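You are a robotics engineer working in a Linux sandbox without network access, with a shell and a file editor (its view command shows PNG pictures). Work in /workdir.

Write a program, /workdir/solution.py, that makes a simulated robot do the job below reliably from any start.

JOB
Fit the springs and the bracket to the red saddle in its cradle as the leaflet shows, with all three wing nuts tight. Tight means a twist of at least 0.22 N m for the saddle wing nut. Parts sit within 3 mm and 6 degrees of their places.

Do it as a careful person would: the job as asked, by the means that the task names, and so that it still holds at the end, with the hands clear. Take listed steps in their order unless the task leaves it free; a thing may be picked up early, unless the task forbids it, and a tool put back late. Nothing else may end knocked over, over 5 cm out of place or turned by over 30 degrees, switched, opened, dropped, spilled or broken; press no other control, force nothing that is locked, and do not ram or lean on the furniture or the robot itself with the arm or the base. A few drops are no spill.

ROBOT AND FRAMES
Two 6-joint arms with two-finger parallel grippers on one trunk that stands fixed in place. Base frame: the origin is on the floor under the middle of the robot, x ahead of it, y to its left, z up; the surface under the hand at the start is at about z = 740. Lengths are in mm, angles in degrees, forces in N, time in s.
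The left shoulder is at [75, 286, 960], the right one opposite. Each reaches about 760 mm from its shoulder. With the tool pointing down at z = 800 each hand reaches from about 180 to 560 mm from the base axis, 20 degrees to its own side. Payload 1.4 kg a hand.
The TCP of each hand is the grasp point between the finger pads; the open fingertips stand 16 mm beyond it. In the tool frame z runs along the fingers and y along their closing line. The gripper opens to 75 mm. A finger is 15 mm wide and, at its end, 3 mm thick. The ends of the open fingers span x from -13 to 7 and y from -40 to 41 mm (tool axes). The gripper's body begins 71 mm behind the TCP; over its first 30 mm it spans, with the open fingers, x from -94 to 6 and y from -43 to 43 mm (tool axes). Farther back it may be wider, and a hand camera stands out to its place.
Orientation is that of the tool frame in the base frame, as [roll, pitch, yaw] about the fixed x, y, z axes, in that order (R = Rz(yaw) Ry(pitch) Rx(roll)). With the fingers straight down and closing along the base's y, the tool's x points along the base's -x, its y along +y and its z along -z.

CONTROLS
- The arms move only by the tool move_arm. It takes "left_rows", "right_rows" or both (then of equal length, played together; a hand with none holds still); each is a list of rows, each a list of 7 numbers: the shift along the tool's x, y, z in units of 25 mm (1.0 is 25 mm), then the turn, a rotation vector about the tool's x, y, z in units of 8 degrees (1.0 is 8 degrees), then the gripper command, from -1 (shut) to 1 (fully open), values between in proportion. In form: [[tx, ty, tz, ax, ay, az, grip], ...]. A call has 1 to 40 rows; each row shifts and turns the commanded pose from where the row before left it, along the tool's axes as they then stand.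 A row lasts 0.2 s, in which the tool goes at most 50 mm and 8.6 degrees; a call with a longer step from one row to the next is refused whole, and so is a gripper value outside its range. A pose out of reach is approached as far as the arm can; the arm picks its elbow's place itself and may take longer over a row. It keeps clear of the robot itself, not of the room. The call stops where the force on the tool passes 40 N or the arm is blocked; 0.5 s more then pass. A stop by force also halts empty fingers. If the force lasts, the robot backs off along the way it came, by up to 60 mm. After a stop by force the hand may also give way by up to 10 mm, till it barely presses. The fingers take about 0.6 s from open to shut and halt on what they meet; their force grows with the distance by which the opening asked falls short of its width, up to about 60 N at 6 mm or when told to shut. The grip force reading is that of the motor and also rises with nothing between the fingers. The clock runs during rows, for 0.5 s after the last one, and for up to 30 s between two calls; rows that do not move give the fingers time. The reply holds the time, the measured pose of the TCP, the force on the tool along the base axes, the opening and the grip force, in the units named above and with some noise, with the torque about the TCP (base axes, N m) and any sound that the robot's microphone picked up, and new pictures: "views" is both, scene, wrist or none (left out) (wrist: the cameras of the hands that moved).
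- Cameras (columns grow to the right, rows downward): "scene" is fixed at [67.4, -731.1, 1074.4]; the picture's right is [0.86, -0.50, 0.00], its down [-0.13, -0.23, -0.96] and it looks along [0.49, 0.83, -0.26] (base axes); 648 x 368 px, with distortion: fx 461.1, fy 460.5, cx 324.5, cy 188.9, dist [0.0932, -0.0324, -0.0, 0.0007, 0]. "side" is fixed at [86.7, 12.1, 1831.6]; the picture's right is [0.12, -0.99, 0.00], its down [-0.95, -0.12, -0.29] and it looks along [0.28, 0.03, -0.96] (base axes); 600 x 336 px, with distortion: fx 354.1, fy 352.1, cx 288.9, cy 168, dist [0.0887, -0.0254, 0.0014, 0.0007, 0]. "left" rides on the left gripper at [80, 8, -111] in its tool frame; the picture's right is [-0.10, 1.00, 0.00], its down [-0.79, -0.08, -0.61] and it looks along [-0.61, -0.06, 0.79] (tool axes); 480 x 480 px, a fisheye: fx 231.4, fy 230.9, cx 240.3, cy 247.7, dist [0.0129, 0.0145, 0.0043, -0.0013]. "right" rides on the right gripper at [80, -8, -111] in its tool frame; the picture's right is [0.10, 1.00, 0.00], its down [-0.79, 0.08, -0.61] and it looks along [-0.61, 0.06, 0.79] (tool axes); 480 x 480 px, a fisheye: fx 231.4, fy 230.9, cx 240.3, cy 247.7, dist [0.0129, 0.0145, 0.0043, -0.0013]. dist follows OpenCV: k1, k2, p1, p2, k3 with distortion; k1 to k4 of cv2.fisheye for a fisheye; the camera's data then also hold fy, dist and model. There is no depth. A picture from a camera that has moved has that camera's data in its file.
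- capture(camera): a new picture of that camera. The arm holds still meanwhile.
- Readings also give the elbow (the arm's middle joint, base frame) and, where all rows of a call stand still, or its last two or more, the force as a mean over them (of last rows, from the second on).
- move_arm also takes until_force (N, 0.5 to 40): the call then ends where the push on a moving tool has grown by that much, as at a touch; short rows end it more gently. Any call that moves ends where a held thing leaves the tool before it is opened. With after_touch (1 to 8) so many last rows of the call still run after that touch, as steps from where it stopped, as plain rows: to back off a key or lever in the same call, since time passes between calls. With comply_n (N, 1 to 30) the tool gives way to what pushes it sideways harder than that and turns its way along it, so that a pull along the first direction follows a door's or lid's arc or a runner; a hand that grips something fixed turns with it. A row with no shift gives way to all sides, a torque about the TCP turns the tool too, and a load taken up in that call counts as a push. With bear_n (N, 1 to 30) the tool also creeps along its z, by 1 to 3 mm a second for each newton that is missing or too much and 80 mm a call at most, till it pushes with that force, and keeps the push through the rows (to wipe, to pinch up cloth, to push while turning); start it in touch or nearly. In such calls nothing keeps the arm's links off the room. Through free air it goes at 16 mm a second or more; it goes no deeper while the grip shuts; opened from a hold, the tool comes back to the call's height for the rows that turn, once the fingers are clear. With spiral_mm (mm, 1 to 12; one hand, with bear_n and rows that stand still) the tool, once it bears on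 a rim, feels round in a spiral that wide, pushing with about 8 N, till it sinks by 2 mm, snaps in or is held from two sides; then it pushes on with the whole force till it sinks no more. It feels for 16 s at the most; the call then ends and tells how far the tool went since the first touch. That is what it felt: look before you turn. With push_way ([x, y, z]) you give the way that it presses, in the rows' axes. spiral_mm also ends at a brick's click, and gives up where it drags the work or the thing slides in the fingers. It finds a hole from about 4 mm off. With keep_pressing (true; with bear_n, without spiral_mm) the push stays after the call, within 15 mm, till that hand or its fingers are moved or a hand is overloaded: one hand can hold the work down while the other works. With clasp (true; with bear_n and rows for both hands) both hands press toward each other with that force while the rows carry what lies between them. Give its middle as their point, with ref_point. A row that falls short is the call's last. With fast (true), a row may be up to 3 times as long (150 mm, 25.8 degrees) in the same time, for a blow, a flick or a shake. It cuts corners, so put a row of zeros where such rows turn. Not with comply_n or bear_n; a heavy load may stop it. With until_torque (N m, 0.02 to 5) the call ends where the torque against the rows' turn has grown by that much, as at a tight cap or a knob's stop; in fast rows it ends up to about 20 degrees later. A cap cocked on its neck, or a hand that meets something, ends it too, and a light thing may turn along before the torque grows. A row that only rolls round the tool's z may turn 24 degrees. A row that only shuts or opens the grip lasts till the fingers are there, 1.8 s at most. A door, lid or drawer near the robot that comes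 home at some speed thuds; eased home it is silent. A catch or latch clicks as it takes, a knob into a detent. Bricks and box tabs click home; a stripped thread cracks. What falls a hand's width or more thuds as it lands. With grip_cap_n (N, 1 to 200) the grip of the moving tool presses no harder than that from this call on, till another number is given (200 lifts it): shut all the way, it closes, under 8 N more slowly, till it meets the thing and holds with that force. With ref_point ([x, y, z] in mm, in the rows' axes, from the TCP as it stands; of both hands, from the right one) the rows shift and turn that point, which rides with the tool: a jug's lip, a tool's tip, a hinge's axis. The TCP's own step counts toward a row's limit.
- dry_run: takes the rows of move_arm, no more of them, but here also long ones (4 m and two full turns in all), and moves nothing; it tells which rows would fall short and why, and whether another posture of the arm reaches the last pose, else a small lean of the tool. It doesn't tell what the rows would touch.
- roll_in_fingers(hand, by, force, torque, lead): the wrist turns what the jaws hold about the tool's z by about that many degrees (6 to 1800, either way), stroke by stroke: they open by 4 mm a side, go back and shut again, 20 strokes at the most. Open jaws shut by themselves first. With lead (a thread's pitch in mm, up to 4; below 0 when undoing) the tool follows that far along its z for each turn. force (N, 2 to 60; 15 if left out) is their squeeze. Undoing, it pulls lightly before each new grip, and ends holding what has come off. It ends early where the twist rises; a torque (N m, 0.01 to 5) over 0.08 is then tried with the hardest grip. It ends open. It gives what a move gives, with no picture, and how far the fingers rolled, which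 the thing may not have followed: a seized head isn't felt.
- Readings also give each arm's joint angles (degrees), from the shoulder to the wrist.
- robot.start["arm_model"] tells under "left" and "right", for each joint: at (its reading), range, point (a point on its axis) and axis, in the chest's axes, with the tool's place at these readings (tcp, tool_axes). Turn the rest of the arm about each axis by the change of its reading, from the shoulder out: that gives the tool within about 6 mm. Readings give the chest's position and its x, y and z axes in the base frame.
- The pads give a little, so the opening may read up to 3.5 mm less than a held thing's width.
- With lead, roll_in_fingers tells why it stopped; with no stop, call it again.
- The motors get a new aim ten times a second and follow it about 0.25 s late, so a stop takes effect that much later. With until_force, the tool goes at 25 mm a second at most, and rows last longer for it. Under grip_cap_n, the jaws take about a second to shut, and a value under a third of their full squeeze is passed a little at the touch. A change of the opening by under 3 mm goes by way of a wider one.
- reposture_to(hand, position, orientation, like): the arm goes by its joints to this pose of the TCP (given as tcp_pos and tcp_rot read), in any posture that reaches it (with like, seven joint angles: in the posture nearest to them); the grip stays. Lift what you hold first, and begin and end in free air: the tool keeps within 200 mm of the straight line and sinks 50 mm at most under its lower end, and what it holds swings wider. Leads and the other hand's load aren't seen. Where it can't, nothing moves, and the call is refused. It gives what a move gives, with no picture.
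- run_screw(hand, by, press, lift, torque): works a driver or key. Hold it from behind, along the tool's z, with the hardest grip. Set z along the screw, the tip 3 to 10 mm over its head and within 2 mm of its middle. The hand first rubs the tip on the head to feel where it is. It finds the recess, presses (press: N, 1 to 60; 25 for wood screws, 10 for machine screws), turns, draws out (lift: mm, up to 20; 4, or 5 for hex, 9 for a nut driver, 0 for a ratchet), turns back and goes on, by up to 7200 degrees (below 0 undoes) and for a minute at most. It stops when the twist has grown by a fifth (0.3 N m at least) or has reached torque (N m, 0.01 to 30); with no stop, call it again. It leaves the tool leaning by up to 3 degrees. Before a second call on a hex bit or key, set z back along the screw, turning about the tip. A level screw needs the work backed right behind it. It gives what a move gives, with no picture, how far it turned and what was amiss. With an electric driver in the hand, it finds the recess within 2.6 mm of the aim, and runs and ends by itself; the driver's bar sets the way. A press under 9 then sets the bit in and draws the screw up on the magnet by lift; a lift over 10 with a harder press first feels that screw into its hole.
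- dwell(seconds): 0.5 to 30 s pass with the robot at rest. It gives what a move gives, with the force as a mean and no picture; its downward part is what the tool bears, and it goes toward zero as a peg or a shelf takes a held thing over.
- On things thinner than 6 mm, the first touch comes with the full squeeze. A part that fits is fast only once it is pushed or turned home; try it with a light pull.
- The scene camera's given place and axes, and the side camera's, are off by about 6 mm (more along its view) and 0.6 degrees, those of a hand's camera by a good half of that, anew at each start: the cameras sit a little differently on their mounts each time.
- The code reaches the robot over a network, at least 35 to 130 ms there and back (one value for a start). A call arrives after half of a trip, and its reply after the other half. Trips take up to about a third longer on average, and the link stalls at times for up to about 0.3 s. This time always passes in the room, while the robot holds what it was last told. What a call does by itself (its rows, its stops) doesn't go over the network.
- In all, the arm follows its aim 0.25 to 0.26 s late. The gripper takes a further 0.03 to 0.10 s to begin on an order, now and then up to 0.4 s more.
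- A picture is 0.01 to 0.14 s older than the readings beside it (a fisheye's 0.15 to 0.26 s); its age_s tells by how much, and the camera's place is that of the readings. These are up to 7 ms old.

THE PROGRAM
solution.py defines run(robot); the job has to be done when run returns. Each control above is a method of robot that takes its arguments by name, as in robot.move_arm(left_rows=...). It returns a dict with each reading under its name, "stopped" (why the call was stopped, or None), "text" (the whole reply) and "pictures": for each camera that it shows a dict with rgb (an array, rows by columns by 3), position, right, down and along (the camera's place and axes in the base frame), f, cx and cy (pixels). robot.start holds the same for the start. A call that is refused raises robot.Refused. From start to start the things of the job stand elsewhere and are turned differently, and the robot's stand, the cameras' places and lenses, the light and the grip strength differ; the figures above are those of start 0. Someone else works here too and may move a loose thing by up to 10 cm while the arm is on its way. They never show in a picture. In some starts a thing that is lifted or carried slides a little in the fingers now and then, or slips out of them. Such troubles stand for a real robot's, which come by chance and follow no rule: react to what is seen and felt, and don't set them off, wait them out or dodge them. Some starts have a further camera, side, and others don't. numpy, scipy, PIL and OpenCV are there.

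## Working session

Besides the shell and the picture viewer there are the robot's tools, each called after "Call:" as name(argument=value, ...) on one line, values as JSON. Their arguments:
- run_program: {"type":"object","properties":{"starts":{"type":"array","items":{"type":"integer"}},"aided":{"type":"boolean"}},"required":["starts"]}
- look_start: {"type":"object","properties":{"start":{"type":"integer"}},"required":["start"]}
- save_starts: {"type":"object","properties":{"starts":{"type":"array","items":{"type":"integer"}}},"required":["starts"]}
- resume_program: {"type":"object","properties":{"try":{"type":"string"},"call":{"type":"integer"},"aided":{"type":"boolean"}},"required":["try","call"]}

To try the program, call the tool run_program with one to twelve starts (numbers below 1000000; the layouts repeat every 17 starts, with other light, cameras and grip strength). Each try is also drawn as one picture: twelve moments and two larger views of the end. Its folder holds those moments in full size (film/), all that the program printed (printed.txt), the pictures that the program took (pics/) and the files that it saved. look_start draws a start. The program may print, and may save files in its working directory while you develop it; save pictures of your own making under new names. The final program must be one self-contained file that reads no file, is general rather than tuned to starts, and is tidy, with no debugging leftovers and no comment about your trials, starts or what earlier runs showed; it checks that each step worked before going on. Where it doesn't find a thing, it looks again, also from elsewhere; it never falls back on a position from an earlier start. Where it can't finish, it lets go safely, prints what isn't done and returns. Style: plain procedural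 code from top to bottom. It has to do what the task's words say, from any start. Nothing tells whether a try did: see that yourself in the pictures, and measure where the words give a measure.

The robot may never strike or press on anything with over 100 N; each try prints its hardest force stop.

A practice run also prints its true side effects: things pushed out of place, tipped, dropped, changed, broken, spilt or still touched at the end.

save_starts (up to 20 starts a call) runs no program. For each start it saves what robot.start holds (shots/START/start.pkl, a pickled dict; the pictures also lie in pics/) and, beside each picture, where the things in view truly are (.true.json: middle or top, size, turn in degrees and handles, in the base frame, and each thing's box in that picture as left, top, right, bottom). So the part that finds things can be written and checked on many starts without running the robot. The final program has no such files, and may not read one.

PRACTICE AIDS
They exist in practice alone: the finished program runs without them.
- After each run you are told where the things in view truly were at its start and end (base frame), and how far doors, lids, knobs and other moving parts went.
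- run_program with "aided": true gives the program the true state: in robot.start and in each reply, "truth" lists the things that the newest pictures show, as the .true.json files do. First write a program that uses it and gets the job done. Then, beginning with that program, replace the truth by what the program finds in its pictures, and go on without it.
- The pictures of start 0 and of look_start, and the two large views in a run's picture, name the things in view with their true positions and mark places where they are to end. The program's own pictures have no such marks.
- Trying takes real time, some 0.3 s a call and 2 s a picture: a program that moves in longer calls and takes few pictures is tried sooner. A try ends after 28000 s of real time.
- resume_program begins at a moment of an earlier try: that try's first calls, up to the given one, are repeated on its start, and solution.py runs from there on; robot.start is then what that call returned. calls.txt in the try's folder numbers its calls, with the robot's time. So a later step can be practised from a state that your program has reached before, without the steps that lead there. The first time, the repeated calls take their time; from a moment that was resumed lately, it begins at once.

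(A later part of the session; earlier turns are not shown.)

```bash
cd /workdir && wc -l src/* && cat src/90_job.py && cat src/85_fit.py
```

```text
   129 src/10_geometry.py
   334 src/20_camera.py
    92 src/30_bench.py
   150 src/40_parts.py
   308 src/45_finding.py
   286 src/50_motion.py
   289 src/60_plan.py
   189 src/70_survey.py
   158 src/80_handle.py
   346 src/85_fit.py
    89 src/90_job.py
  2370 total
# ---------------------------------------------------------------- the job
# The leaflet's steps, as (part, stud).
STEPS = ([("pad", stud) for stud in range(3)] + [("spring", 0), ("spring", 1), ("spacer", NOSE)]
         + [("cup", 0), ("cup", 1), ("bracket", NOSE)] + list(product(("washer", "nut"), range(3))))


def make_room(robot, part, stud):
    """Clear away what keeps the fingers from a part, or else drag it nearer."""
    plan = part["kind"] != "bracket" and raking(part)
    others = [other for other in parts if other is not part and "stud" not in other]
    for other in sorted(others, key=lambda other: np.linalg.norm(middle(other) - middle(part)) - 4 * middle(other)[2])[:3]:
        forget(other)
        hinders = not plan or plan_for(part, stud, 0)[1]
        parts.append(other)
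        grip = plan_for(other, stud, -50)[1]
        if hinders and grip:
            log('CLEAR', other['kind'], middle(other))
            return take(robot, other, grip) and set_down(robot, grip["hand"], stud)
    return rake(robot, part, *plan) if plan else look_again(robot, part)


def fit_part(robot, kind, stud):
    """Get a part of this kind onto the stud. Returns whether it is there."""
    detour, offsets = 8.5, [0, 40, -40]
    for part in parts:
        part["checked"] = False
    for attempt in range(1, 30):
        if not loose_parts(kind) or attempt % 10 == 0:
            if not offsets:
                break
            search(robot, kind, offsets.pop(0))
            continue
        plans = [(*plan_for(part, stud, detour), part) for part in loose_parts(kind)[:still_needed(kind)]]
        score, grip, direct, part = max(plans, key=lambda plan: plan[0] + 60 * (height_at(middle(plan[3])) == PAN_TOP))
        log('PLAN', kind, stud, middle(part), 'tilt', tilt_of(part), *([grip['hand'], 'grip', grip['score'], 'lean', np.degrees(np.arcsin(-grip['tool'][1][2, 0])), 'w', grip['width'], direct, score] if grip else []))
        if not part["checked"] and not (part["support"] > CLEARLY_SEEN and stands_level(part)):
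            look_again(robot, part)
        elif grip is None:
            make_room(robot, part, stud)
        elif take(robot, part, grip):
            if direct and put_on(robot, grip["hand"], stud):
                return True
            if not direct:
                set_down(robot, grip["hand"], stud)
                detour += 6
    return False


def prepare(robot):
    take_readings(robot.start)
    for hand in HANDS:
        set_aim(robot, hand, arms[hand]["q"])
    pictures = survey(robot)
    if pictures:
        dump(kind='cal', error={h: arms[h]['error'] for h in HANDS}, frame=bench['frame'], saddle=bench['saddle'])
        note_parts(pictures)
    return bool(pictures)


def stand_clear(robot):
    """Put down whatever is still held, and take both open hands away from the work."""
    for hand in sorted(HANDS, key=lambda hand: tool_pose(hand)[0][2]):
        with suppress(robot.Refused):
            if arms[hand]["held"]:
                glide(robot, hand, shifted(tool_pose(hand), 70 * UP))
                set_down(robot, hand, NOSE)
            travel(robot, hand, PARKED[hand], FULL_OPENING)


def main(robot):
    todo = list(STEPS)
    if not prepare(robot):
        print("Not done: the red saddle was not found.")
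        return
    checkpoint(todo)
    try:
        while todo and fit_part(robot, *todo[0]):
            todo.pop(0)
            checkpoint(todo)
        if not todo:
            log('RECHECK')
            nuts = [part for part in parts if "run_down" in part]
            todo = [("nut", nut["stud"]) for nut in nuts[::-1] if not tighten(robot, nut)]
    except robot.Refused as refusal:
        print("Refused:", refusal)
    stand_clear(robot)
    if todo:
        print("Not done:", ", ".join(f"{kind} on stud {stud + 1}" for kind, stud in todo))
    log('LEFT', len(todo))
# ---------------------------------------------------------------- fitting a part to the saddle
# From one attempt to the next: how far the aim is moved toward the tipped part's low side, and across.
ATTEMPTS = [(0, 0), (0, 0), (-2, 0), (-0.5, 2.5), (-0.5, -2.5), (2.5, 0), (-3, 0)]


def hidden_by(picture, part):
    """The picture without what this part covers."""
    return dict(picture, open=picture["open"] & ~cv2.dilate(silhouette(picture, part), np.ones((3, 3))))


def see_saddle(pictures, known, spread=(0.8, 0.8, 0.5, 1e-3, 1e-3, 0.25)):
    """The saddle's pose near the known one, from its rim and the studs' ends; it can shift a little in its cradle."""
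    pose, support = fit_pose(lambda eye: saddle_outline(eye) + studs_outline(eye), known, pictures, spread, [12, 9, 6, 4, 2, 1.5])
    log('  saddle', pose[0] - known[0], rotvec(pose[1])[2], 'sup', support)
    return pose if support > 0.2 else known


def see_stud(hand, picture):
    """Find the studs anew, as this hand sees them from here past the part that it holds."""
    held = arms[hand]["held"]
    part = {"kind": held["kind"], "pose": compose(picture["tool"], held["hold"])}
    bench["saddle"] = see_saddle([hidden_by(picture, part)], bench["rest"])


def on_stud(hand, stud, axes, rise, slide=0.0, tip=0.0):
    """The tool's pose with the held part's hole so high over the stud's top, slid toward its low
    side, and tipped by this share of its angle."""
    held = arms[hand]["held"]
    hole, low, by = held["threading"]
    level = stud_top(stud) + axes @ (slide * low - hole) + rise * UP, axes
    return holding(hand, tipped(level, hole, low, tip * by))


def hole_offset(hand, stud):
    return apply(tool_pose(hand), working_point(hand)) - stud_top(stud)


def over_stud(hand, stud, depth, aside=7.5):
    """Whether the held part's hole is more than so deep under the stud's top, and less than so far beside it."""
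    offset = hole_offset(hand, stud)
    return offset[2] < -depth and np.linalg.norm(offset[:2]) < aside


def catch_stud(robot, hand, stud, at, depth, tip=0.0):
    """Land the tipped part on the stud and wiggle it along till the stud meets the low side of its
    hole; then level it and let it sink. Returns whether it went down over the stud."""
    kind = arms[hand]["held"]["kind"]
    firmer = 1.2 * (kind in ("pad", "cup"))
    for beside in (LANDING[kind], LANDING[kind] + 3):
        settle(robot, hand, at(11, beside, 1), 3)
        settle(robot, hand, at(6, beside, 1), 1.2)
        glide(robot, hand, at(-6, beside, 1), 15)
        if hole_offset(hand, stud)[2] < 1.2:
            break
        log('  high', hole_offset(hand, stud))
    landed, back = max(hole_offset(hand, stud)[2], -5), at(0)[0] - at(0, 1)[0]
    log('  landed', hole_offset(hand, stud) @ np.c_[-back, np.cross(back, UP), UP], arms[hand]['force'], 'trim', arms[hand]['trim'])
    rows = np.arange(40)
    sink, slide, tips, pull, wiggle, press = (np.interp(rows, [0, 30, 38, 39], stages) for stages in (
        [2, 2, 6.5, 6.5], [beside, 0, 0, 0], [1, 1, tip, tip], [0.5, 3.8, 2.7, 1.1], [1.9, 1.9, 0.8, 0],
        [1.1 + firmer / 2, 1.1 + firmer, 1.8, 1.8]))
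    pushes = np.c_[pull, wiggle * np.sin(1.3 * rows), press] @ [back, np.cross(UP, back), -UP]
    poses = list(map(at, landed - sink, slide, tips))
    follow(robot, hand, poses[:31], pushes[:31])
    log('  pulled in', hole_offset(hand, stud) @ np.c_[-back, np.cross(back, UP), UP], arms[hand]['force'] @ np.c_[-back, np.cross(back, UP), UP], firmer)
    follow(robot, hand, poses[31:], pushes[31:])
    log('  level', hole_offset(hand, stud) @ np.c_[-back, np.cross(back, UP), UP], arms[hand]['force'])
    if not over_stud(hand, stud, -5, 10):
        return False
    glide(robot, hand, shifted(at(-depth, 0, tip), hole_offset(hand, stud) * [0.5, 0.5, 0]), 15, push=-UP)
    log('  sunk', hole_offset(hand, stud), arms[hand]['force'])
    return over_stud(hand, stud, min(3.5 + height_of(kind), 9))


def rub(robot, hand, home, force):
    """Rub the held part to and fro under a light press, so that it works its way down to its seat."""
    pose = np.r_[home[0][:2], tool_pose(hand)[0][2] - 1], home[1]
    sweeps = np.vstack([np.outer(np.sin(np.linspace(0, 2 * np.pi, 11)[1:]), way) for way in np.eye(3)[:2]])
    follow(robot, hand, [pose] * len(sweeps), force * sweeps - 1.8 * UP)
    log('  rubbed', tool_pose(hand)[0] - home[0], arms[hand]['force'], arms[hand]['width'])


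def fit_tube(robot, hand, stud, at):
    """Lower the spring or the spacer round the stud, and rub it onto the pad's boss."""
    seat = SEATS["spring"] - STUD_TOP
    settle(robot, hand, at(5), 2)
    settle(robot, hand, at(seat + 20), 3)
    if not over_stud(hand, stud, 15, 10):
        return False
    settle(robot, hand, at(seat + 12), 1.2)
    glide(robot, hand, at(seat - 1), 25)
    log('  lowered', hole_offset(hand, stud) - seat * UP, arms[hand]['force'], arms[hand]['width'])
    for _ in range(3):
        rub(robot, hand, at(seat), 3.5)
        if hole_offset(hand, stud)[2] < seat + 0.5:
            break
    return True


def fit_ring(robot, hand, stud, at):
    if not catch_stud(robot, hand, stud, at, 13):
        return False
    kind = arms[hand]["held"]["kind"]
    seat = SEATS[kind] - STUD_TOP
    home = shifted(at(seat - 1), hole_offset(hand, stud) * [0.5, 0.5, 0])
    for force in (1.5, 2.5, 3.5):
        glide(robot, hand, home, 35)
        log('  lowered', hole_offset(hand, stud) - seat * UP, arms[hand]['force'], arms[hand]['width'])
        if hole_offset(hand, stud)[2] < seat + 2:
            break
        rub(robot, hand, home, force)
    return over_stud(hand, stud, 3.5 + height_of(kind))


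def fit_bracket(robot, hand, stud, at):
    """Catch the nose stud, then swing the bracket about it till the rear holes drop over theirs."""
    seat = SEATS["bracket"] - STUD_TOP
    if not catch_stud(robot, hand, stud, at, -seat, 0.42):
        return False
    offset, back = hole_offset(hand, stud) * [0.5, 0.5, 0], at(0)[0] - at(0, 1)[0]

    def swung(tip, by):
        return turned(shifted(at(seat, 0, tip), offset), by * UP, stud_top(stud))

    for pull, tip in ((1.5, 0.23), (0, 0.17)):
        swings = [swung(tip, 4 * min(1, 0.4 + t / 2) * np.sin(2 * np.pi * t)) for t in np.linspace(0, 2, 33)]
        follow(robot, hand, [swung(0.32, 0)] + swings, pull * back - UP)
        glide(robot, hand, swung(-0.05, 0), 15, push=-UP)
        holes = apply(held_pose(hand), np.c_[STUDS - POST, np.zeros(3)])
        log('  rear', (holes - [stud_top(i) for i in range(3)]).ravel(), arms[hand]['force'], arms[hand]['torque'])
        if holes[:, 2].max() < stud_top(stud)[2] - 7.5:
            return True
    return False


def fit_nut(robot, hand, stud, at):
    """Press the nut on the stud and give it a part of a turn. It has taken if it holds against a light pull."""
    settle(robot, hand, at(10), 3)
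    settle(robot, hand, at(5), 0.8)
    glide(robot, hand, at(-6), 15)
    landed, axis = shifted(tool_pose(hand), -UP), held_pose(hand)[0]
    log('  landed', hole_offset(hand, stud), arms[hand]['force'])
    turn = [turned(landed, -by * UP, axis) for by in np.linspace(0, NUT_START, 12)]
    follow(robot, hand, turn, -2.5 * UP)
    pressed = tool_pose(hand)
    log('  turned', hole_offset(hand, stud), arms[hand]['force'], arms[hand]['torque'])
    glide(robot, hand, shifted(pressed, 11 * UP), 15)
    taken = arms[hand]["force"][2] < -3
    log('  pulled', tool_pose(hand)[0][2] - pressed[0][2], arms[hand]['force'])
    glide(robot, hand, pressed, 15)
    if not taken:
        follow(robot, hand, turn[::-1])
    return taken


def in_seat(kind, stud, yaw):
    """A part as it sits when it has been put on the stud."""
    place = np.r_[POST if kind == "bracket" else STUDS[stud], STUD_TOP if kind == "nut" else SEATS[kind]]
    axes = bench["rest"][1] if kind == "bracket" else rot(yaw * UP)
    return {"kind": kind, "pose": (apply(bench["rest"], place), axes), "stud": stud}


def seated(part, pictures):
    """How clearly the pictures show the part in its seat, and not riding beside and above it; 1 is clear enough."""
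    kind, seat = part["kind"], part["pose"]
    outline = partial(part_outline, kind)
    if kind in ("spring", "spacer"):
        shifts = np.array([by * (way + UP) for by in (0, 1, 3.5, 5, 6.5) for way in circle(1 + int(6 * by))])
        match, near = edge_match(outline, seat, pictures, shifts), shifts[:, 2] < 2
        log('  seat', kind, 'match', match[near].max(), match[~near].max(), true_miss(kind, seat))
        return min(match[near].max() / 0.33, 1.16 + 4 * (match[near].max() - match[~near].max()))
    spin, tilt_allowed = (5, 2) if kind == "bracket" else (1e-3, 6)
    support_needed = 0.28 if kind in ("pad", "bracket") else 0.42
    pose, support = fit_pose(outline, seat, pictures, [2, 2, 2, 3, 3, spin], [4, 3, 2, 1.5])
    off, tilt = pose[0] - seat[0], angle(pose[1][:, 2], UP)
    log('  seat', kind, off, 'tilt', tilt, 'sup', support, true_miss(kind, seat))
    return min(support / support_needed, 2 - max(np.linalg.norm(off[:2]) / 3, off[2] / 3, tilt / tilt_allowed))


def see_fitted(robot, hand, part):
    """Look at a fitted part and the saddle from two sides. Returns how clearly the part is seated."""
    map_obstacles(wary=True)
    pictures = look_round(robot, hand, np.maximum(middle(part), [-np.inf, -np.inf, 790]), 2)
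    position, axes = see_saddle(pictures, bench["home"], [2, 2, 1, 1e-3, 1e-3, 0.7])
    rest = bench["saddle"] = bench["rest"] = position * [1, 1, 0], axes
    for picture in pictures:
        picture["camera"] = compose(compose(rest, invert(see_saddle([picture], rest))), picture["camera"])
    part.update(in_seat(part["kind"], part["stud"], yaw_of(part["pose"])))
    return seated(part, pictures)


def take_back(robot, hand, held, tool, rise):
    """Grip a part again where the fingers let it go. Returns whether it was there."""
    if travel(robot, hand, posture(hand, shifted(tool, rise * UP)), held["opening"]):
        reach_down(robot, hand, tool, 0)
        arms[hand]["held"] = held
        if still_held(hand):
            return True
        let_go(robot, hand, held["opening"], rise)
    return False


def put_on(robot, hand, stud):
    """Fit the held part on its stud. If that fails, the part ends on the bench and the hand empty."""
    held, clarity_needed = arms[hand]["held"], 1.0
    kind = held["kind"]
    fit = {"spring": fit_tube, "spacer": fit_tube, "bracket": fit_bracket, "nut": fit_nut}.get(kind, fit_ring)
    map_obstacles(stud_top(stud))
    score, (_, axes) = fitting(hand, kind, held["hold"], held["opening"], stud)
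    map_obstacles()
    held["threading"] = threading(kind, held["hold"])
    log('PUT ON', kind, stud, score, posture(hand, on_stud(hand, stud, axes, 0)))
    ready = np.isfinite(score) and carry(robot, hand, on_stud(hand, stud, axes, HOVER - 2))
    low = axes @ held["threading"][1]
    for along, across in ATTEMPTS if ready else ():
        aside = along * low + across * np.cross(UP, low)
        glide(robot, hand, on_stud(hand, stud, axes, 17, 0, 1), 60)
        picture = take_picture(robot, hand)
        if not see_held(hand, picture):
            break
        see_stud(hand, picture)
        axes = bench["saddle"][1] if kind == "bracket" else axes
        if fit(robot, hand, stud, lambda *place: shifted(on_stud(hand, stud, axes, *place), aside)) or not still_held(hand):
            tool, pose = tool_pose(hand), held_pose(hand)
            rise = max(headroom(kind, pose, tool), STUD_TOP + 18 - apply(tool, TIP * UP)[2])
            let_go(robot, hand, held["opening"], rise)
            part = in_seat(kind, stud, yaw_of(pose))
            parts.append(part)
            clarity = see_fitted(robot, hand, part) if kind != "nut" else float(tighten(robot, part) or tighten(robot, part))
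            log('FITTED' if clarity >= clarity_needed else 'NOT FITTED', kind, stud, clarity, true_miss(kind, part['pose']))
            again = kind != "nut" and clarity < clarity_needed and take_back(robot, hand, held, tool, rise)
            clarity_needed *= 0.72
            if not again and clarity > clarity_needed:
                return True
            forget(part)
            if not again:
                look_closely(robot, stud_top(stud))
                return False
        log('  RETRY')
        relax(robot, hand)
        glide(robot, hand, shifted(tool_pose(hand), (18 - hole_offset(hand, stud)[2]) * UP), 30)
    bench["saddle"] = bench["rest"]
    held["level"] = False
    map_obstacles()
    set_down(robot, hand, stud)
    return False


# ---------------------------------------------------------------- tightening a wing nut
# Twists (N m) as the wrist reads them, its own friction included: the most that a free nut needs, the
# one that ends a quick stroke, the one against which a tight nut is still turned on by PROOF degrees,
# and the most that the hand may give.
FREE, SNUG, TIGHT, JAMMED = 0.13, 0.2, 0.36, 0.58
PROOF = 7


def see_wings(robot, hand, place):
    """The direction of the wings of the nut that stands at about this place."""
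    pictures, shifts = [take_picture(robot, hand)], level_grid([-5, -5], [6, 6], 0).reshape(-1, 3)
    outline = partial(part_outline, "nut")
    return max(range(0, 180, 4), key=lambda yaw: edge_match(outline, (place, rot(yaw * UP)), pictures, shifts).max())


def pull_tight(robot, hand, axis, most):
    """Twist the gripped nut on in small steps, till it is tight, jams or runs free. Returns the
    greatest twist, and how far the hand turned against that of a tight nut."""
    start, greatest, borne = tool_pose(hand), 0.0, 0.0
    for by in np.arange(1.5, max(most, 5), 1.5):
        before = tool_pose(hand)[1]
        follow(robot, hand, [turned(start, -by * UP, axis)] * 2)
        twist = arms[hand]["torque"][2]
        greatest = max(greatest, twist)
        borne += (twist > TIGHT) * rotvec(before @ tool_pose(hand)[1].T)[2]
        log('    twist', by, rotvec(tool_pose(hand)[1] @ start[1].T)[2], arms[hand]['torque'], borne, arms[hand]['width'])
        if borne > PROOF or twist > JAMMED or (by > 5 and twist < FREE and greatest < SNUG):
            break
    relax(robot, hand)
    return greatest, borne


def squarely_gripped(hand):
    """Whether the fingers hold a nut by its hub, or by the tips of both wings."""
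    return 13.5 < arms[hand]["width"] < 17.5 or 36 < arms[hand]["width"] < 42


def tighten(robot, nut):
    """Run the nut down stroke by stroke and pull it tight. Returns whether it is down and took the twist."""
    stud, plan = nut["stud"], wrenching(nut["stud"])
    log('TIGHTEN', stud, plan)
    if plan is None:
        return False
    hand, tilt, least, greatest = plan
    wings, run_down, setbacks = yaw_of(nut["pose"]), nut.get("run_down", NUT_START), 0
    twist, unsure = SNUG if "run_down" in nut else 0.0, True

    def place():
        return stud_top(stud) - min(run_down * PITCH / 360, STUD_TOP - SEATS["nut"]) * UP

    def hand_yaw():
        return least + (yaw_of((None, tool_pose(hand)[1] @ pointing(least, tilt).T)) + 90) % 360 - 90

    def sweep(end, step):
        return [over_nut(place(), yaw, tilt) for yaw in np.linspace(hand_yaw(), end, int(abs(end - hand_yaw()) / step) + 2)[1:]]

    def square_to_wings():
        return min(greatest + 16 - (greatest + 16 - wings) % 90, greatest + 4)

    first = over_nut(place(), square_to_wings(), tilt)
    if not any(travel(robot, hand, posture(hand, shifted(first, (HOVER + 5) * UP)), NUT_OPENING) for _ in range(2)):
        return False
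    for rise in (12, 2):
        settle(robot, hand, shifted(first, rise * UP), 3)
    for _ in range(50):
        if unsure:
            tracked = wings#DEV
            wings = see_wings(robot, hand, place())
            log('  wings', wings, 'tracked', tracked % 180, 'true', [t['yaw'] % 180 for t in REC.get('now') or [] if 'wing nut' in t['name'] and np.linalg.norm(t['centre'] - place()) < 25], true_miss('nut', (place(), np.eye(3))))
        way_back = sweep(square_to_wings(), 8.2)
        follow(robot, hand, way_back)
        retrim(hand, way_back[-1])
        width = set_fingers(robot, hand, 0)
        start, borne = hand_yaw(), 0.0
        off = tool_pose(hand)[0] - over_nut(place(), start, tilt)[0]#DEV
        askew = (wings - start - 90 * (width > 28) + 90) % 180 - 90
        if width > 1 and twist < SNUG:
            step = 3 if run_down + start - least > 4.9 * 360 else 8.2
            stopped = not follow(robot, hand, sweep(least, step), -0.5 * UP, until_torque=SNUG)
            twist = SNUG if stopped else arms[hand]["torque"][2]
            log('  stroke', _, 'w', width, arms[hand]['width'], 'askew', askew, 'by', start - hand_yaw(), 'short', hand_yaw() - least, 'turns', (run_down + start - hand_yaw()) / 360, off, arms[hand]['force'], arms[hand]['torque'][2])
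        unsure = twist >= SNUG or not squarely_gripped(hand)
        if width > 1 and twist >= SNUG:
            twist, borne = pull_tight(robot, hand, place(), hand_yaw() - least)
        run_down += start - hand_yaw()
        wings = hand_yaw() + 90 * (width > 28) + askew * (abs(askew) < 25)
        tight = borne > PROOF and squarely_gripped(hand) and run_down > 4 * 360
        setbacks += 3 * (width <= 1) + (twist > TIGHT)
        set_fingers(robot, hand, NUT_OPENING)
        if tight or setbacks > 5 or run_down > 10 * 360:
            break
    glide(robot, hand, shifted(tool_pose(hand), (HOVER + 5) * UP))
    nut.update(pose=(place(), rot(wings * UP)), run_down=run_down)
    bench["saddle"] = bench["rest"]
    take_picture(robot, hand); log('TIGHT' if tight else 'NOT TIGHT', true_miss('nut', nut['pose']))#DEV
    return tight
```

```bash
cd /workdir && cat src/80_handle.py && cat src/60_plan.py
```

```text
# ---------------------------------------------------------------- taking a part and setting it down

def spot_part(kind, pose, picture, tilting, held=False):
    """The pose of a part that the picture shows near this one, or None. A nut may have turned, and
    a spring's outline is too blurred to tell small shifts."""
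    give, fits = [tilting, tilting, {"nut": 6, "bracket": 3}.get(kind, 1e-3)], []
    for spin in range(-30, 31, 15) if kind == "nut" else [0]:
        found, support = spot(partial(part_outline, kind), (pose[0], pose[1] @ rot(spin * UP)),
                              np.mean(BANDS[kind][1:]) * UP, picture, 8, give, held)
        shift = np.linalg.norm(found[0] - pose[0])
        fits.append((support - 0.002 * abs(spin) - 0.03 * max(shift - 4, 0), shift, found))
    support, shift, found = max(fits, key=lambda fit: fit[0])
    log('  spot', kind, found[0] - pose[0], rotvec(found[1] @ pose[1].T), 'sup', support, true_miss(kind, found))
    if kind == "spring" and shift < 4:
        return pose if support > 0.18 else None
    return found if support > 0.3 else None


def see_loose(part, picture):
    """Touch up a loose part's place. Returns whether the picture shows it there, or a close look just has."""
    found = spot_part(part["kind"], part["pose"], picture, 1e-3)
    part["pose"] = found or part["pose"]
    return found is not None or part["checked"]


def held_pose(hand):
    return compose(tool_pose(hand), arms[hand]["held"]["hold"])


def holding(hand, pose):
    """The tool's pose when the held part is at this one."""
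    return compose(pose, invert(arms[hand]["held"]["hold"]))


def still_held(hand):
    return arms[hand]["width"] > 1 and abs(arms[hand]["width"] + 1 - arms[hand]["held"]["width"]) < 5.5


def see_held(hand, picture):
    """Measure how the part sits in the fingers, where it may have slid. Returns whether it shows there."""
    held = arms[hand]["held"]
    tilting = 1.5 if held["kind"] == "bracket" else 1e-3 if held["level"] else 3
    found = spot_part(held["kind"], compose(picture["tool"], held["hold"]), picture, tilting, True)
    if found:
        held["hold"] = compose(invert(picture["tool"]), found)
    return found is not None and still_held(hand)


def headroom(kind, pose, tool):
    """How far the tool has to rise for the fingers to be well clear of a part."""
    return max(apply(pose, skin(kind, 5))[:, 2].max() - apply(tool, TIP * UP)[2] + 18, HOVER + 5)


def let_go(robot, hand, opening, rise):
    """Open the fingers where they stand and lift them off."""
    relax(robot, hand)
    arms[hand]["held"] = None
    relax(robot, hand, opening=opening)
    glide(robot, hand, shifted(tool_pose(hand), rise * UP))


def reach_down(robot, hand, tool, press):
    """Lower the open fingers to this pose, if need be till they press on the bench, and shut them."""
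    settle(robot, hand, shifted(tool, 15 * UP), 3)
    settle(robot, hand, shifted(tool, 8 * UP), 1.5)
    glide(robot, hand, shifted(tool, -3 * bool(press) * UP), 20)
    if press:
        follow(robot, hand, [shifted(tool, -3 * UP)], -2 * UP)
    log('  down', tool_pose(hand)[0] - tool[0], arms[hand]['force'], 'trim', arms[hand]['trim'])
    relax(robot, hand, -press * UP)
    set_fingers(robot, hand, 0)


def take(robot, part, grip):
    """Pick a part up. If that fails, the hand ends empty and the part is looked for again."""
    hand, from_part = grip["hand"], compose(invert(part["pose"]), grip["tool"])
    rise = headroom(part["kind"], part["pose"], grip["tool"])
    if not travel(robot, hand, posture(hand, shifted(grip["tool"], rise * UP)), grip["opening"]):
        failed_grips.append(grip["tool"])
    elif see_loose(part, take_picture(robot, hand)):
        tool = compose(part["pose"], from_part)
        tool = tool if joint_room(hand, stack([tool]))[0] > 0 else grip["tool"]
        reach_down(robot, hand, tool, grip["press"])
        log('  shut', arms[hand]['width'], grip['width'], tool_pose(hand)[0] - tool[0], arms[hand]['force'])
        position, axes = compose(invert(tool_pose(hand)), compose(tool, grip["hold"]))
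        hold = np.array([position[0], grip["hold"][0][1], position[2]]), axes
        arms[hand]["held"] = dict(grip, kind=part["kind"], hold=hold, tool=tool, level=stands_level(part))
        if still_held(hand):
            glide(robot, hand, shifted(tool, HOVER * UP))
            log('  lifted', tool_pose(hand)[0] - tool[0], arms[hand]['force'], arms[hand]['width'])
            arms[hand]["held"]["level"] &= see_held(hand, take_picture(robot, hand))
            if still_held(hand) and tool_pose(hand)[0][2] > tool[0][2] + HOVER / 3:
                forget(part)
                map_obstacles()
                return True
            if arms[hand]["width"] > 1:
                glide(robot, hand, tool, 20)
        failed_grips.append(tool)
        let_go(robot, hand, max(grip["opening"], arms[hand]["width"] + 6), rise)
    look_again(robot, part)
    return False


def lose(robot, hand):
    """The part has left the fingers: look for it under the hand."""
    log('LOST')
    place = held_pose(hand)[0]
    let_go(robot, hand, arms[hand]["held"]["opening"], max(STUD_TOP + 15 - place[2], 5))
    look_closely(robot, place)


def carry(robot, hand, tool):
    """Take the held part through free air. Returns whether it is still in the fingers."""
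    for _ in range(2):
        if travel(robot, hand, posture(hand, tool)) or not still_held(hand):
            break
    return still_held(hand)


def set_down(robot, hand, stud):
    """Stand the held part on the bench within easy reach, or else put it back where it was."""
    held = arms[hand]["held"]
    kind = held["kind"]
    if not still_held(hand):
        return lose(robot, hand)
    tool = staging(kind, [held], stud)[2] or held["tool"]
    log('SET DOWN', kind, tool[0], posture(hand, tool))
    if not carry(robot, hand, shifted(tool, HOVER * UP)):
        return lose(robot, hand)
    glide(robot, hand, shifted(tool, 7 * UP))
    glide(robot, hand, shifted(tool, -3 * UP), 20)
    part = {"kind": kind, "pose": held_pose(hand), "support": 1.0, "checked": False}
    log('  set', part['pose'][0], tilt_of(part), arms[hand]['force'])
    let_go(robot, hand, held["opening"], headroom(kind, part["pose"], tool))
    if angle(part["pose"][1][:, 2], UP) < 8 and held["level"]:
        parts.append(dict(part, pose=toppled(kind, part["pose"], height_at(part["pose"][0]))))
        return map_obstacles()
    return look_closely(robot, middle(part))


def rake(robot, part, hand, tool, way):
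    """Drag a part toward the arm with the shut fingertips."""
    log('RAKE', part['kind'], middle(part), posture(hand, tool), apply(tool, TIP * UP) - middle(part), 'tilt', angle(tool[1][:, 2], -UP))
    failed_grips.append(tool)
    if travel(robot, hand, posture(hand, shifted(tool, (HOVER + 3) * UP))):
        set_fingers(robot, hand, 0)
        settle(robot, hand, shifted(tool, 15 * UP), 2)
        glide(robot, hand, tool, 15)
        log('  landed', tool_pose(hand)[0] - tool[0], arms[hand]['force'])
        take_picture(robot, hand)#DEV
        follow(robot, hand, straight(tool, shifted(tool, RAKE * way), 20), -3 * UP)
        log('  raked', tool_pose(hand)[0] - tool[0], arms[hand]['force'])
        take_picture(robot, hand)#DEV
        let_go(robot, hand, 0, HOVER + 10)
    forget(part)
    look_closely(robot, middle(part) + 0.6 * RAKE * way)


# ---------------------------------------------------------------- planning grips and placings
# A hold is a part's pose in the frame of the tool.

# The band of each part that the fingers take, as (radius, z from, z to).
BANDS = {"pad": (16, 0, 7), "spring": (14, 18, 40), "spacer": (13, 21, 43), "cup": (15.5, 7, 10),
         "bracket": (11.2, 14, 38), "washer": (11, 0, 2), "nut": (8.5, 1, 11)}
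# The height of each part's underside when it is fitted, and the tilt from which it falls back upright.
SEATS = {"pad": 758, "spring": 765, "spacer": 765, "cup": 798, "bracket": 808, "washer": 812, "nut": 814}
STEADY = {"pad": 40, "spring": 12, "spacer": 12, "cup": 20, "bracket": 4, "washer": 50, "nut": 26}
# How far a part is tipped to catch its stud, and how far beside the stud its hole first lands.
TIPPING = {"pad": 24, "cup": 24, "washer": 22, "bracket": 15}
LANDING = {"pad": 4.3, "cup": 5.5, "washer": 5.5, "bracket": 6}
TILTS = np.arange(-55, 76, 2.5)
HOVER = 30.0
NOSE = 2
NUT_START, NUT_OPENING, PITCH = 70, 62, 1.25
RAKE = 55

failed_grips = []


def stud_top(stud):
    return apply(bench["saddle"], [*STUDS[stud], STUD_TOP])


def reach_to(hand, places):
    return np.linalg.norm((places - BASE[hand])[..., :2], axis=-1)


def heading_to(hand, place):
    return np.degrees(np.arctan2(*(place - BASE[hand])[1::-1]))


def nearest_hand(place):
    return min(HANDS, key=lambda hand: reach_to(hand, place))


def pinches(kind, closing):
    """The ways to pinch a part along about this line of its own frame: the line that the part
    offers, half its width there, and points midway between the places that the fingers meet."""
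    radius, low, high = BANDS[kind]
    across, height = unit(closing * [1, 1, 0]), height_of(kind)
    band, wing = (np.outer(np.linspace(*span, 5), UP) for span in ((low, high), (13, 22)))
    found = [(across, radius, band)] if kind != "nut" or abs(across[0]) < 0.1 else []
    if kind in ("spring", "spacer"):
        found.append((UP, height / 2, (radius - 2) * circle(8) + height / 2 * UP))
    if kind == "nut":
        found += [(np.eye(3)[0], WING[:, 0].max(), wing)]
        found += [(np.eye(3)[1], WING_THICKNESS / 2, wing[-1:] + [x, 0, 0]) for x in (-16, 16)]
    return [(line * np.sign(line @ closing), half, points) for line, half, points in found if abs(line @ closing) > 0.9]


def depth_in_fingers(poses, points):
    """For a stack of tool poses: how far inside the finger's face the best of the points lies."""
    x, _, z = np.moveaxis((points - poses[0][:, None]) @ poses[1], 2, 0)
    _, front, back, _ = FINGER_SECTIONS[0]
    return np.minimum(np.minimum(TIP - z, front - x), 0.77 * (x - back) + 0.64 * (TIP - z)).max(1)


def ease(hand, poses, rise):
    """A score of how easily the arm takes these poses and rises from them; below 0 it cannot."""
    room = np.minimum(joint_room(hand, poses), joint_room(hand, shifted(poses, rise * UP)))
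    return np.minimum(room - 1, 0.5 + 0.1 * np.minimum(room, 32))


def comfort(hand, poses, opening, rise, overlap, berth=3):
    """A score of each of a stack of tool poses: -inf if the arm can't take it, if the hand's outline
    doesn't keep its berth, or if the fingertips go deeper into something than by the overlap."""
    score = ease(hand, poses, rise)
    near = score > 0
    ends, rest = clearance((poses[0][near], poses[1][near]), opening)
    score[near] += np.where((ends > -overlap) & (rest > berth), 0.1 * np.minimum(rest, 20) + 0.1 * np.minimum(ends, 0), -np.inf)
    return np.where(near, score, -np.inf)


def fingers_at(place, yaw, tilts):
    """A stack of tool poses with the fingers closing level and their lowest point at the place."""
    axes = rot(yaw * UP) @ np.array([pointing(0, tilt) for tilt in tilts])
    tips = np.c_[5.6 * np.tanh(tilts / 22), 0 * tilts, 0 * tilts + TIP]
    return place - (axes @ tips[..., None])[..., 0], axes


def times_failed(poses):
    """For a stack of tool poses: how often a grip much like it has failed."""
    return sum((np.linalg.norm(poses[0] - position, axis=1) < 25) & ((poses[1] * axes).sum((1, 2)) > 2.85)
               for position, axes in failed_grips)


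def grips(part, hand):
    """The ways to take the part, best first, and of those that give the same hold only the best."""
    kind, pose, found = part["kind"], part["pose"], {}
    for yaw in np.arange(0, 360, 5.0) + yaw_of(pose):
        ahead, closing, _ = rot(yaw * UP).T
        for line, half, points in pinches(kind, closing @ pose[1]):
            line, points = pose[1] @ line, apply(pose, points)
            centre, skew = points.mean(0), angle(line, closing)
            opening = round(2 * half + 14 + 0.4 * skew)
            aligned = turned(pose, rotvec(swing(line, closing)), centre)
            shallow = points[:, 2].max() - centre[2] - 5
            for way, offset in enumerate((-9 * UP, shallow * UP, 3 * ahead - 9 * UP, -3 * ahead - 9 * UP)):
                poses = fingers_at(centre + offset, yaw, TILTS)
                if joint_room(hand, poses).max() < 0:
                    continue
                ends, rest = clearance(poses, opening)
                lift = np.maximum(np.where(ends < 2, -ends, 0), 4 - rest)
                poses = shifted(poses, np.outer(lift, UP))
                depth = np.minimum(*(depth_in_fingers(poses, points + side * half * line) for side in (-1, 1)))
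                easy = ease(hand, poses, HOVER + 5)
                in_the_way = np.clip(-height_over(poses, tool_points(2 * half)[0], bench["near"]), 0, 8)
                by_a_corner = np.clip(np.abs(TILTS) - 8, 0, 25) * (depth < 2.1)
                score = (np.minimum(depth, 5.5) + easy + 0.1 * np.minimum(rest + lift, 20) - 0.04 * np.abs(TILTS - 5)
                         - 0.2 * skew - 0.5 * (way > 0) - 3 * (half < 3) - in_the_way - 0.3 * by_a_corner
                         - 2 * times_failed(poses))
                for i in np.flatnonzero((depth > 1.2) & (easy > 0)):
                    tool = poses[0][i], poses[1][i]
                    hold = compose(invert(tool), aligned)
                    key = (*np.round(hold[0] / 3), *np.round(hold[1][:, 0 if kind == "bracket" else 2] * 30), half, i)
                    if key not in found or score[i] > found[key]["score"]:
                        found[key] = {"hand": hand, "tool": tool, "hold": hold, "opening": opening, "width": 2 * half,
                                      "press": (ends[i] + lift[i] < 0.1) * (3.5 if depth[i] < 3.5 else 1.5), "score": score[i]}
    return sorted(found.values(), key=lambda grip: -grip["score"])


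def threading(kind, hold):
    """How a held part is tipped to catch a stud: its hole, its low side and the angle, in its own frame."""
    toward_wrist = local(hold, -TOOL) + 8 * hold[1][0]
    low = unit(np.cross(UP, hold[1][1]))
    low = unit(hole_of(kind)) if kind == "bracket" else low * np.sign(low @ toward_wrist)
    return hole_of(kind), low, TIPPING.get(kind, 0)


def tipped(pose, hole, low, by):
    return turned(pose, by * pose[1] @ np.cross(UP, low), apply(pose, hole))


def fitting(hand, kind, hold, opening, stud):
    """The score of the best way to fit a part that is held so, and the part's pose on the stud's top."""
    if kind == "bracket":
        tops = stack([compose(bench["saddle"], (np.r_[POST, STUD_TOP], np.eye(3)))])
    else:
        tops = stack([(stud_top(stud), rot(yaw * UP)) for yaw in range(0, 360, 10)])
    top = np.zeros(3), np.eye(3)
    moves = [top, tipped(top, *threading(kind, hold)), shifted(top, (max(SEATS[kind], 765) - STUD_TOP) * UP)]
    if kind == "nut":
        moves = [(top[0], rot(-share * NUT_START * UP)) for share in (0, 0.5, 1)]
    score = np.inf
    for move in moves:
        tool = compose(move, invert(hold))
        score = np.minimum(score, comfort(hand, (tops[0] + tops[1] @ tool[0], tops[1] @ tool[1]), opening, HOVER, 7))
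        if score.max() < 0:
            break
    best = score.argmax()
    return score[best] - 0.08 * angle(hold[1][:, 2], [-0.1, 0, -1]), (tops[0][best], tops[1][best])


def free_spots(kind, hand, stud, origin):
    """(score, place) of some level, open places within this hand's reach, on the way from the origin to the stud."""
    grid = apply(bench["frame"], level_grid([TABLE_FRONT - 10, -500], [TABLE_BACK, 440], 0, 4.0))
    inland = local(bench["frame"], grid)[..., 0] > TABLE_FRONT + 55
    grid[..., 2] = height_at(grid, bench["near"])
    size, score = 125 if kind == "bracket" else BANDS[kind][0] + 7, np.full(grid.shape[:2], -np.inf)
    for level in (TABLE_TOP, BOARD_TOP, CRADLE_TOP, PAN_TOP):
        flat, clear = (4 * cv2.distanceTransform(np.uint8(np.abs(grid[..., 2] - level) < step), cv2.DIST_L2, 5)
                       for step in (1, 13))
        room = 0.1 * np.minimum(flat - size, 14) + 0.05 * np.minimum(clear, 70) - 5 * (level == PAN_TOP)
        score = np.where(inland & (flat > size) & (clear > 24), room, score)
    server = hand if kind == "bracket" else nearest_hand(stud_top(stud))
    score -= np.interp(reach_to(server, grid), [200, 330, 470, 560, 610, 900], [6, 0, 0, 3, 10, 25])
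    score -= np.maximum(np.linalg.norm(grid - origin, axis=2) - 300, 0) / 100
    spots = []
    for reach in (360, 360, 360, 440, 440, 440, 540, 540):
        within_reach = np.where(np.abs(reach_to(hand, grid) - reach) < 100, score, -np.inf)
        best = np.unravel_index(within_reach.argmax(), score.shape)
        if np.isfinite(within_reach[best]):
            spots.append((score[best], grid[best]))
            score[np.linalg.norm(grid - grid[best], axis=2) < 30] = -np.inf
    return spots


def releases(kind, hold, opening):
    """(score, tilt of the tool, height of the part's middle) of the best ways to set a held part down."""
    ups = np.array([pointing(0, tilt)[2] for tilt in TILTS])
    centre = apply(hold, height_of(kind) / 2 * UP)
    body, ends, rest = (((centre - points) @ ups.T).max(0) for points in (apply(hold, skin(kind, 5)), *tool_points(opening)))
    height = np.max([body, ends - 1, rest + 4], axis=0)
    tilt = angle(ups, hold[1][:, 2])
    tilt = np.minimum(tilt, 180 - tilt) if kind in TWO_WAY else tilt
    score = -np.where(tilt < STEADY[kind], 5 * tilt / STEADY[kind], 12 + 0.1 * tilt + 0.5 * body) - 0.7 * (height - body)
    score[height - body > 9] = -np.inf
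    return [(score[i], TILTS[i], height[i]) for i in np.argsort(-score)[:2] if np.isfinite(score[i])]


def setting_down(hand, kind, hold, opening, release, spots):
    """The score of the best of the spots for this release, and the tool's pose there."""
    score, tilt, height = release
    axes = np.tile([pointing(yaw, tilt) for yaw in range(0, 360, 15)], (len(spots), 1, 1))
    merit, places = (np.repeat(values, 24, axis=0) for values in zip(*spots))
    poses = places + height * UP - axes @ apply(hold, height_of(kind) / 2 * UP), axes
    merit = merit + comfort(hand, poses, opening, HOVER + 15, 2)
    if kind == "bracket":
        merit -= angle(axes @ hold[1][:, 0], bench["saddle"][1][:, 0]) / 20
    return score + merit.max(), (poses[0][merit.argmax()], axes[merit.argmax()])


def staging(kind, ways, stud):
    """Of these grips, the best for standing the part up within easy reach: (score, grip, tool's pose)."""
    spots = {hand: free_spots(kind, hand, stud, ways[0]["tool"][0]) for hand in {grip["hand"] for grip in ways}}
    pairs = [(grip, release) for grip in ways if spots[grip["hand"]]
             for release in releases(kind, grip["hold"], grip["opening"])]
    best = -np.inf, None, None
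    for grip, release in sorted(pairs, key=lambda pair: -pair[0]["score"] - pair[1][0])[:150]:
        if grip["score"] + release[0] + 9.7 > best[0]:
            score, pose = setting_down(grip["hand"], kind, grip["hold"], grip["opening"], release, spots[grip["hand"]])
            best = max(best, (score + grip["score"], grip, pose), key=lambda plan: plan[0])
    return best


def stands_level(part):
    feet = apply(part["pose"], min(BANDS[part["kind"]][0], 13) * circle(12))
    return tilt_of(part) < 1 and np.abs(height_at(feet) - feet[:, 2]).max() < 2


def plan_for(part, stud, detour):
    """(score, grip, whether the part can go straight on the stud); no grip if the fingers can't take it.
    detour is the cost of setting the part down on the way."""
    kind = part["kind"]
    map_obstacles(part["pose"][0])
    ways = sorted((grip for hand in HANDS for grip in grips(part, hand)), key=lambda grip: -grip["score"])
    score, grip, _ = staging(kind, ways, stud)
    best = score - detour, grip, False
    map_obstacles(stud_top(stud))
    for grip in ways if stands_level(part) else ():
        if grip["score"] + 5.7 > best[0] and grip["width"] == 2 * BANDS[kind][0] and angle(grip["tool"][1][:, 2], -UP) < 41:
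            score = grip["score"] + fitting(grip["hand"], kind, grip["hold"], grip["opening"], stud)[0]
            best = max(best, (score, grip, True), key=lambda plan: plan[0])
    map_obstacles()
    return best


def free_run(body, way):
    """How far these points of a part can slide this way before they meet a step."""
    paths = body + np.arange(0, RAKE, 3)[:, None, None] * way
    sunk = (height_at(paths, bench["ground"]) - paths[..., 2]).max(1)
    return 3 * np.cumprod(sunk < max(sunk[0], 0) + 3).sum()


def raking(part):
    """(hand, tool's pose, direction) for dragging a part with the shut fingertips hooked over it, or None."""
    map_obstacles(part["pose"][0])
    hand, centre, body = nearest_hand(middle(part)), middle(part), apply(part["pose"], skin(part["kind"], 4))
    tilts, spins, beyond = np.array(list(product(TILTS[TILTS > 9], range(-105, 106, 15), range(-3, 28, 3)))).T
    leans, best = np.array([pointing(0, tilt, spin) for tilt, spin in zip(tilts, spins)]), (-np.inf, None)
    for bearing in range(-60, 61, 10):
        heading = rot((heading_to(hand, centre) + bearing) * UP)
        axes, way = heading @ leans, -heading[:, 0]
        behind = beyond[:, None] + (body - centre) @ way
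        under_finger = body[:, 2] - np.maximum(behind, 0) / np.tan(np.radians(tilts))[:, None]
        touch = np.where(behind > -2, under_finger, body[:, 2].min()).max(1)
        hook = np.clip(np.where(behind > 0, body[:, 2], 0).max(1) - touch, 0, 8) + 0.2 * np.minimum(beyond, 21)
        poses = centre * [1, 1, 0] - np.outer(beyond, way) + np.outer(touch, UP) - TIP * axes[:, :, 2], axes
        score = np.min([comfort(hand, shifted(poses, drag * way), 0, HOVER, 6, -5) for drag in (0, RAKE / 2, RAKE)], 0)
        score += hook + 0.1 * np.cos(np.radians(bearing)) * (free_run(body, way) + 10) - times_failed(poses)
        best = max(best, (score.max(), (hand, (poses[0][score.argmax()], axes[score.argmax()]), way)), key=lambda plan: plan[0])
    map_obstacles()
    return best[1]


def over_nut(place, yaw, tilt):
    """The tool's pose with the fingers round a nut whose underside is at the place."""
    axes = pointing(yaw, tilt)
    return place + (3 + 0.085 * tilt) * UP - axes @ [1, 0, TIP], axes


def wrenching(stud):
    """(hand, tilt, least yaw, greatest yaw) with which the nut on this stud is turned in the longest strokes."""
    place, best = stud_top(stud), (-np.inf,)
    map_obstacles(place)
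    for hand, tilt in product(HANDS, range(10, 56, 5)):
        yaws = heading_to(hand, place) + np.arange(-180, 181, 5)
        poses = stack([over_nut(np.r_[place[:2], SEATS["nut"]], yaw, tilt) for yaw in yaws])
        score = comfort(hand, poses, NUT_OPENING, HOVER + 8, 3)
        for stroke, merit in ((90, 0), (115, 2), (180, 3.5)):
            worst = np.lib.stride_tricks.sliding_window_view(score, stroke // 5 + 1).min(1)
            least = yaws[worst.argmax()]
            best = max(best, (worst.max() + merit - 0.03 * abs(tilt - 15), hand, tilt, least, least + stroke))
    map_obstacles()
    return best[1:] if np.isfinite(best[0]) else None
```

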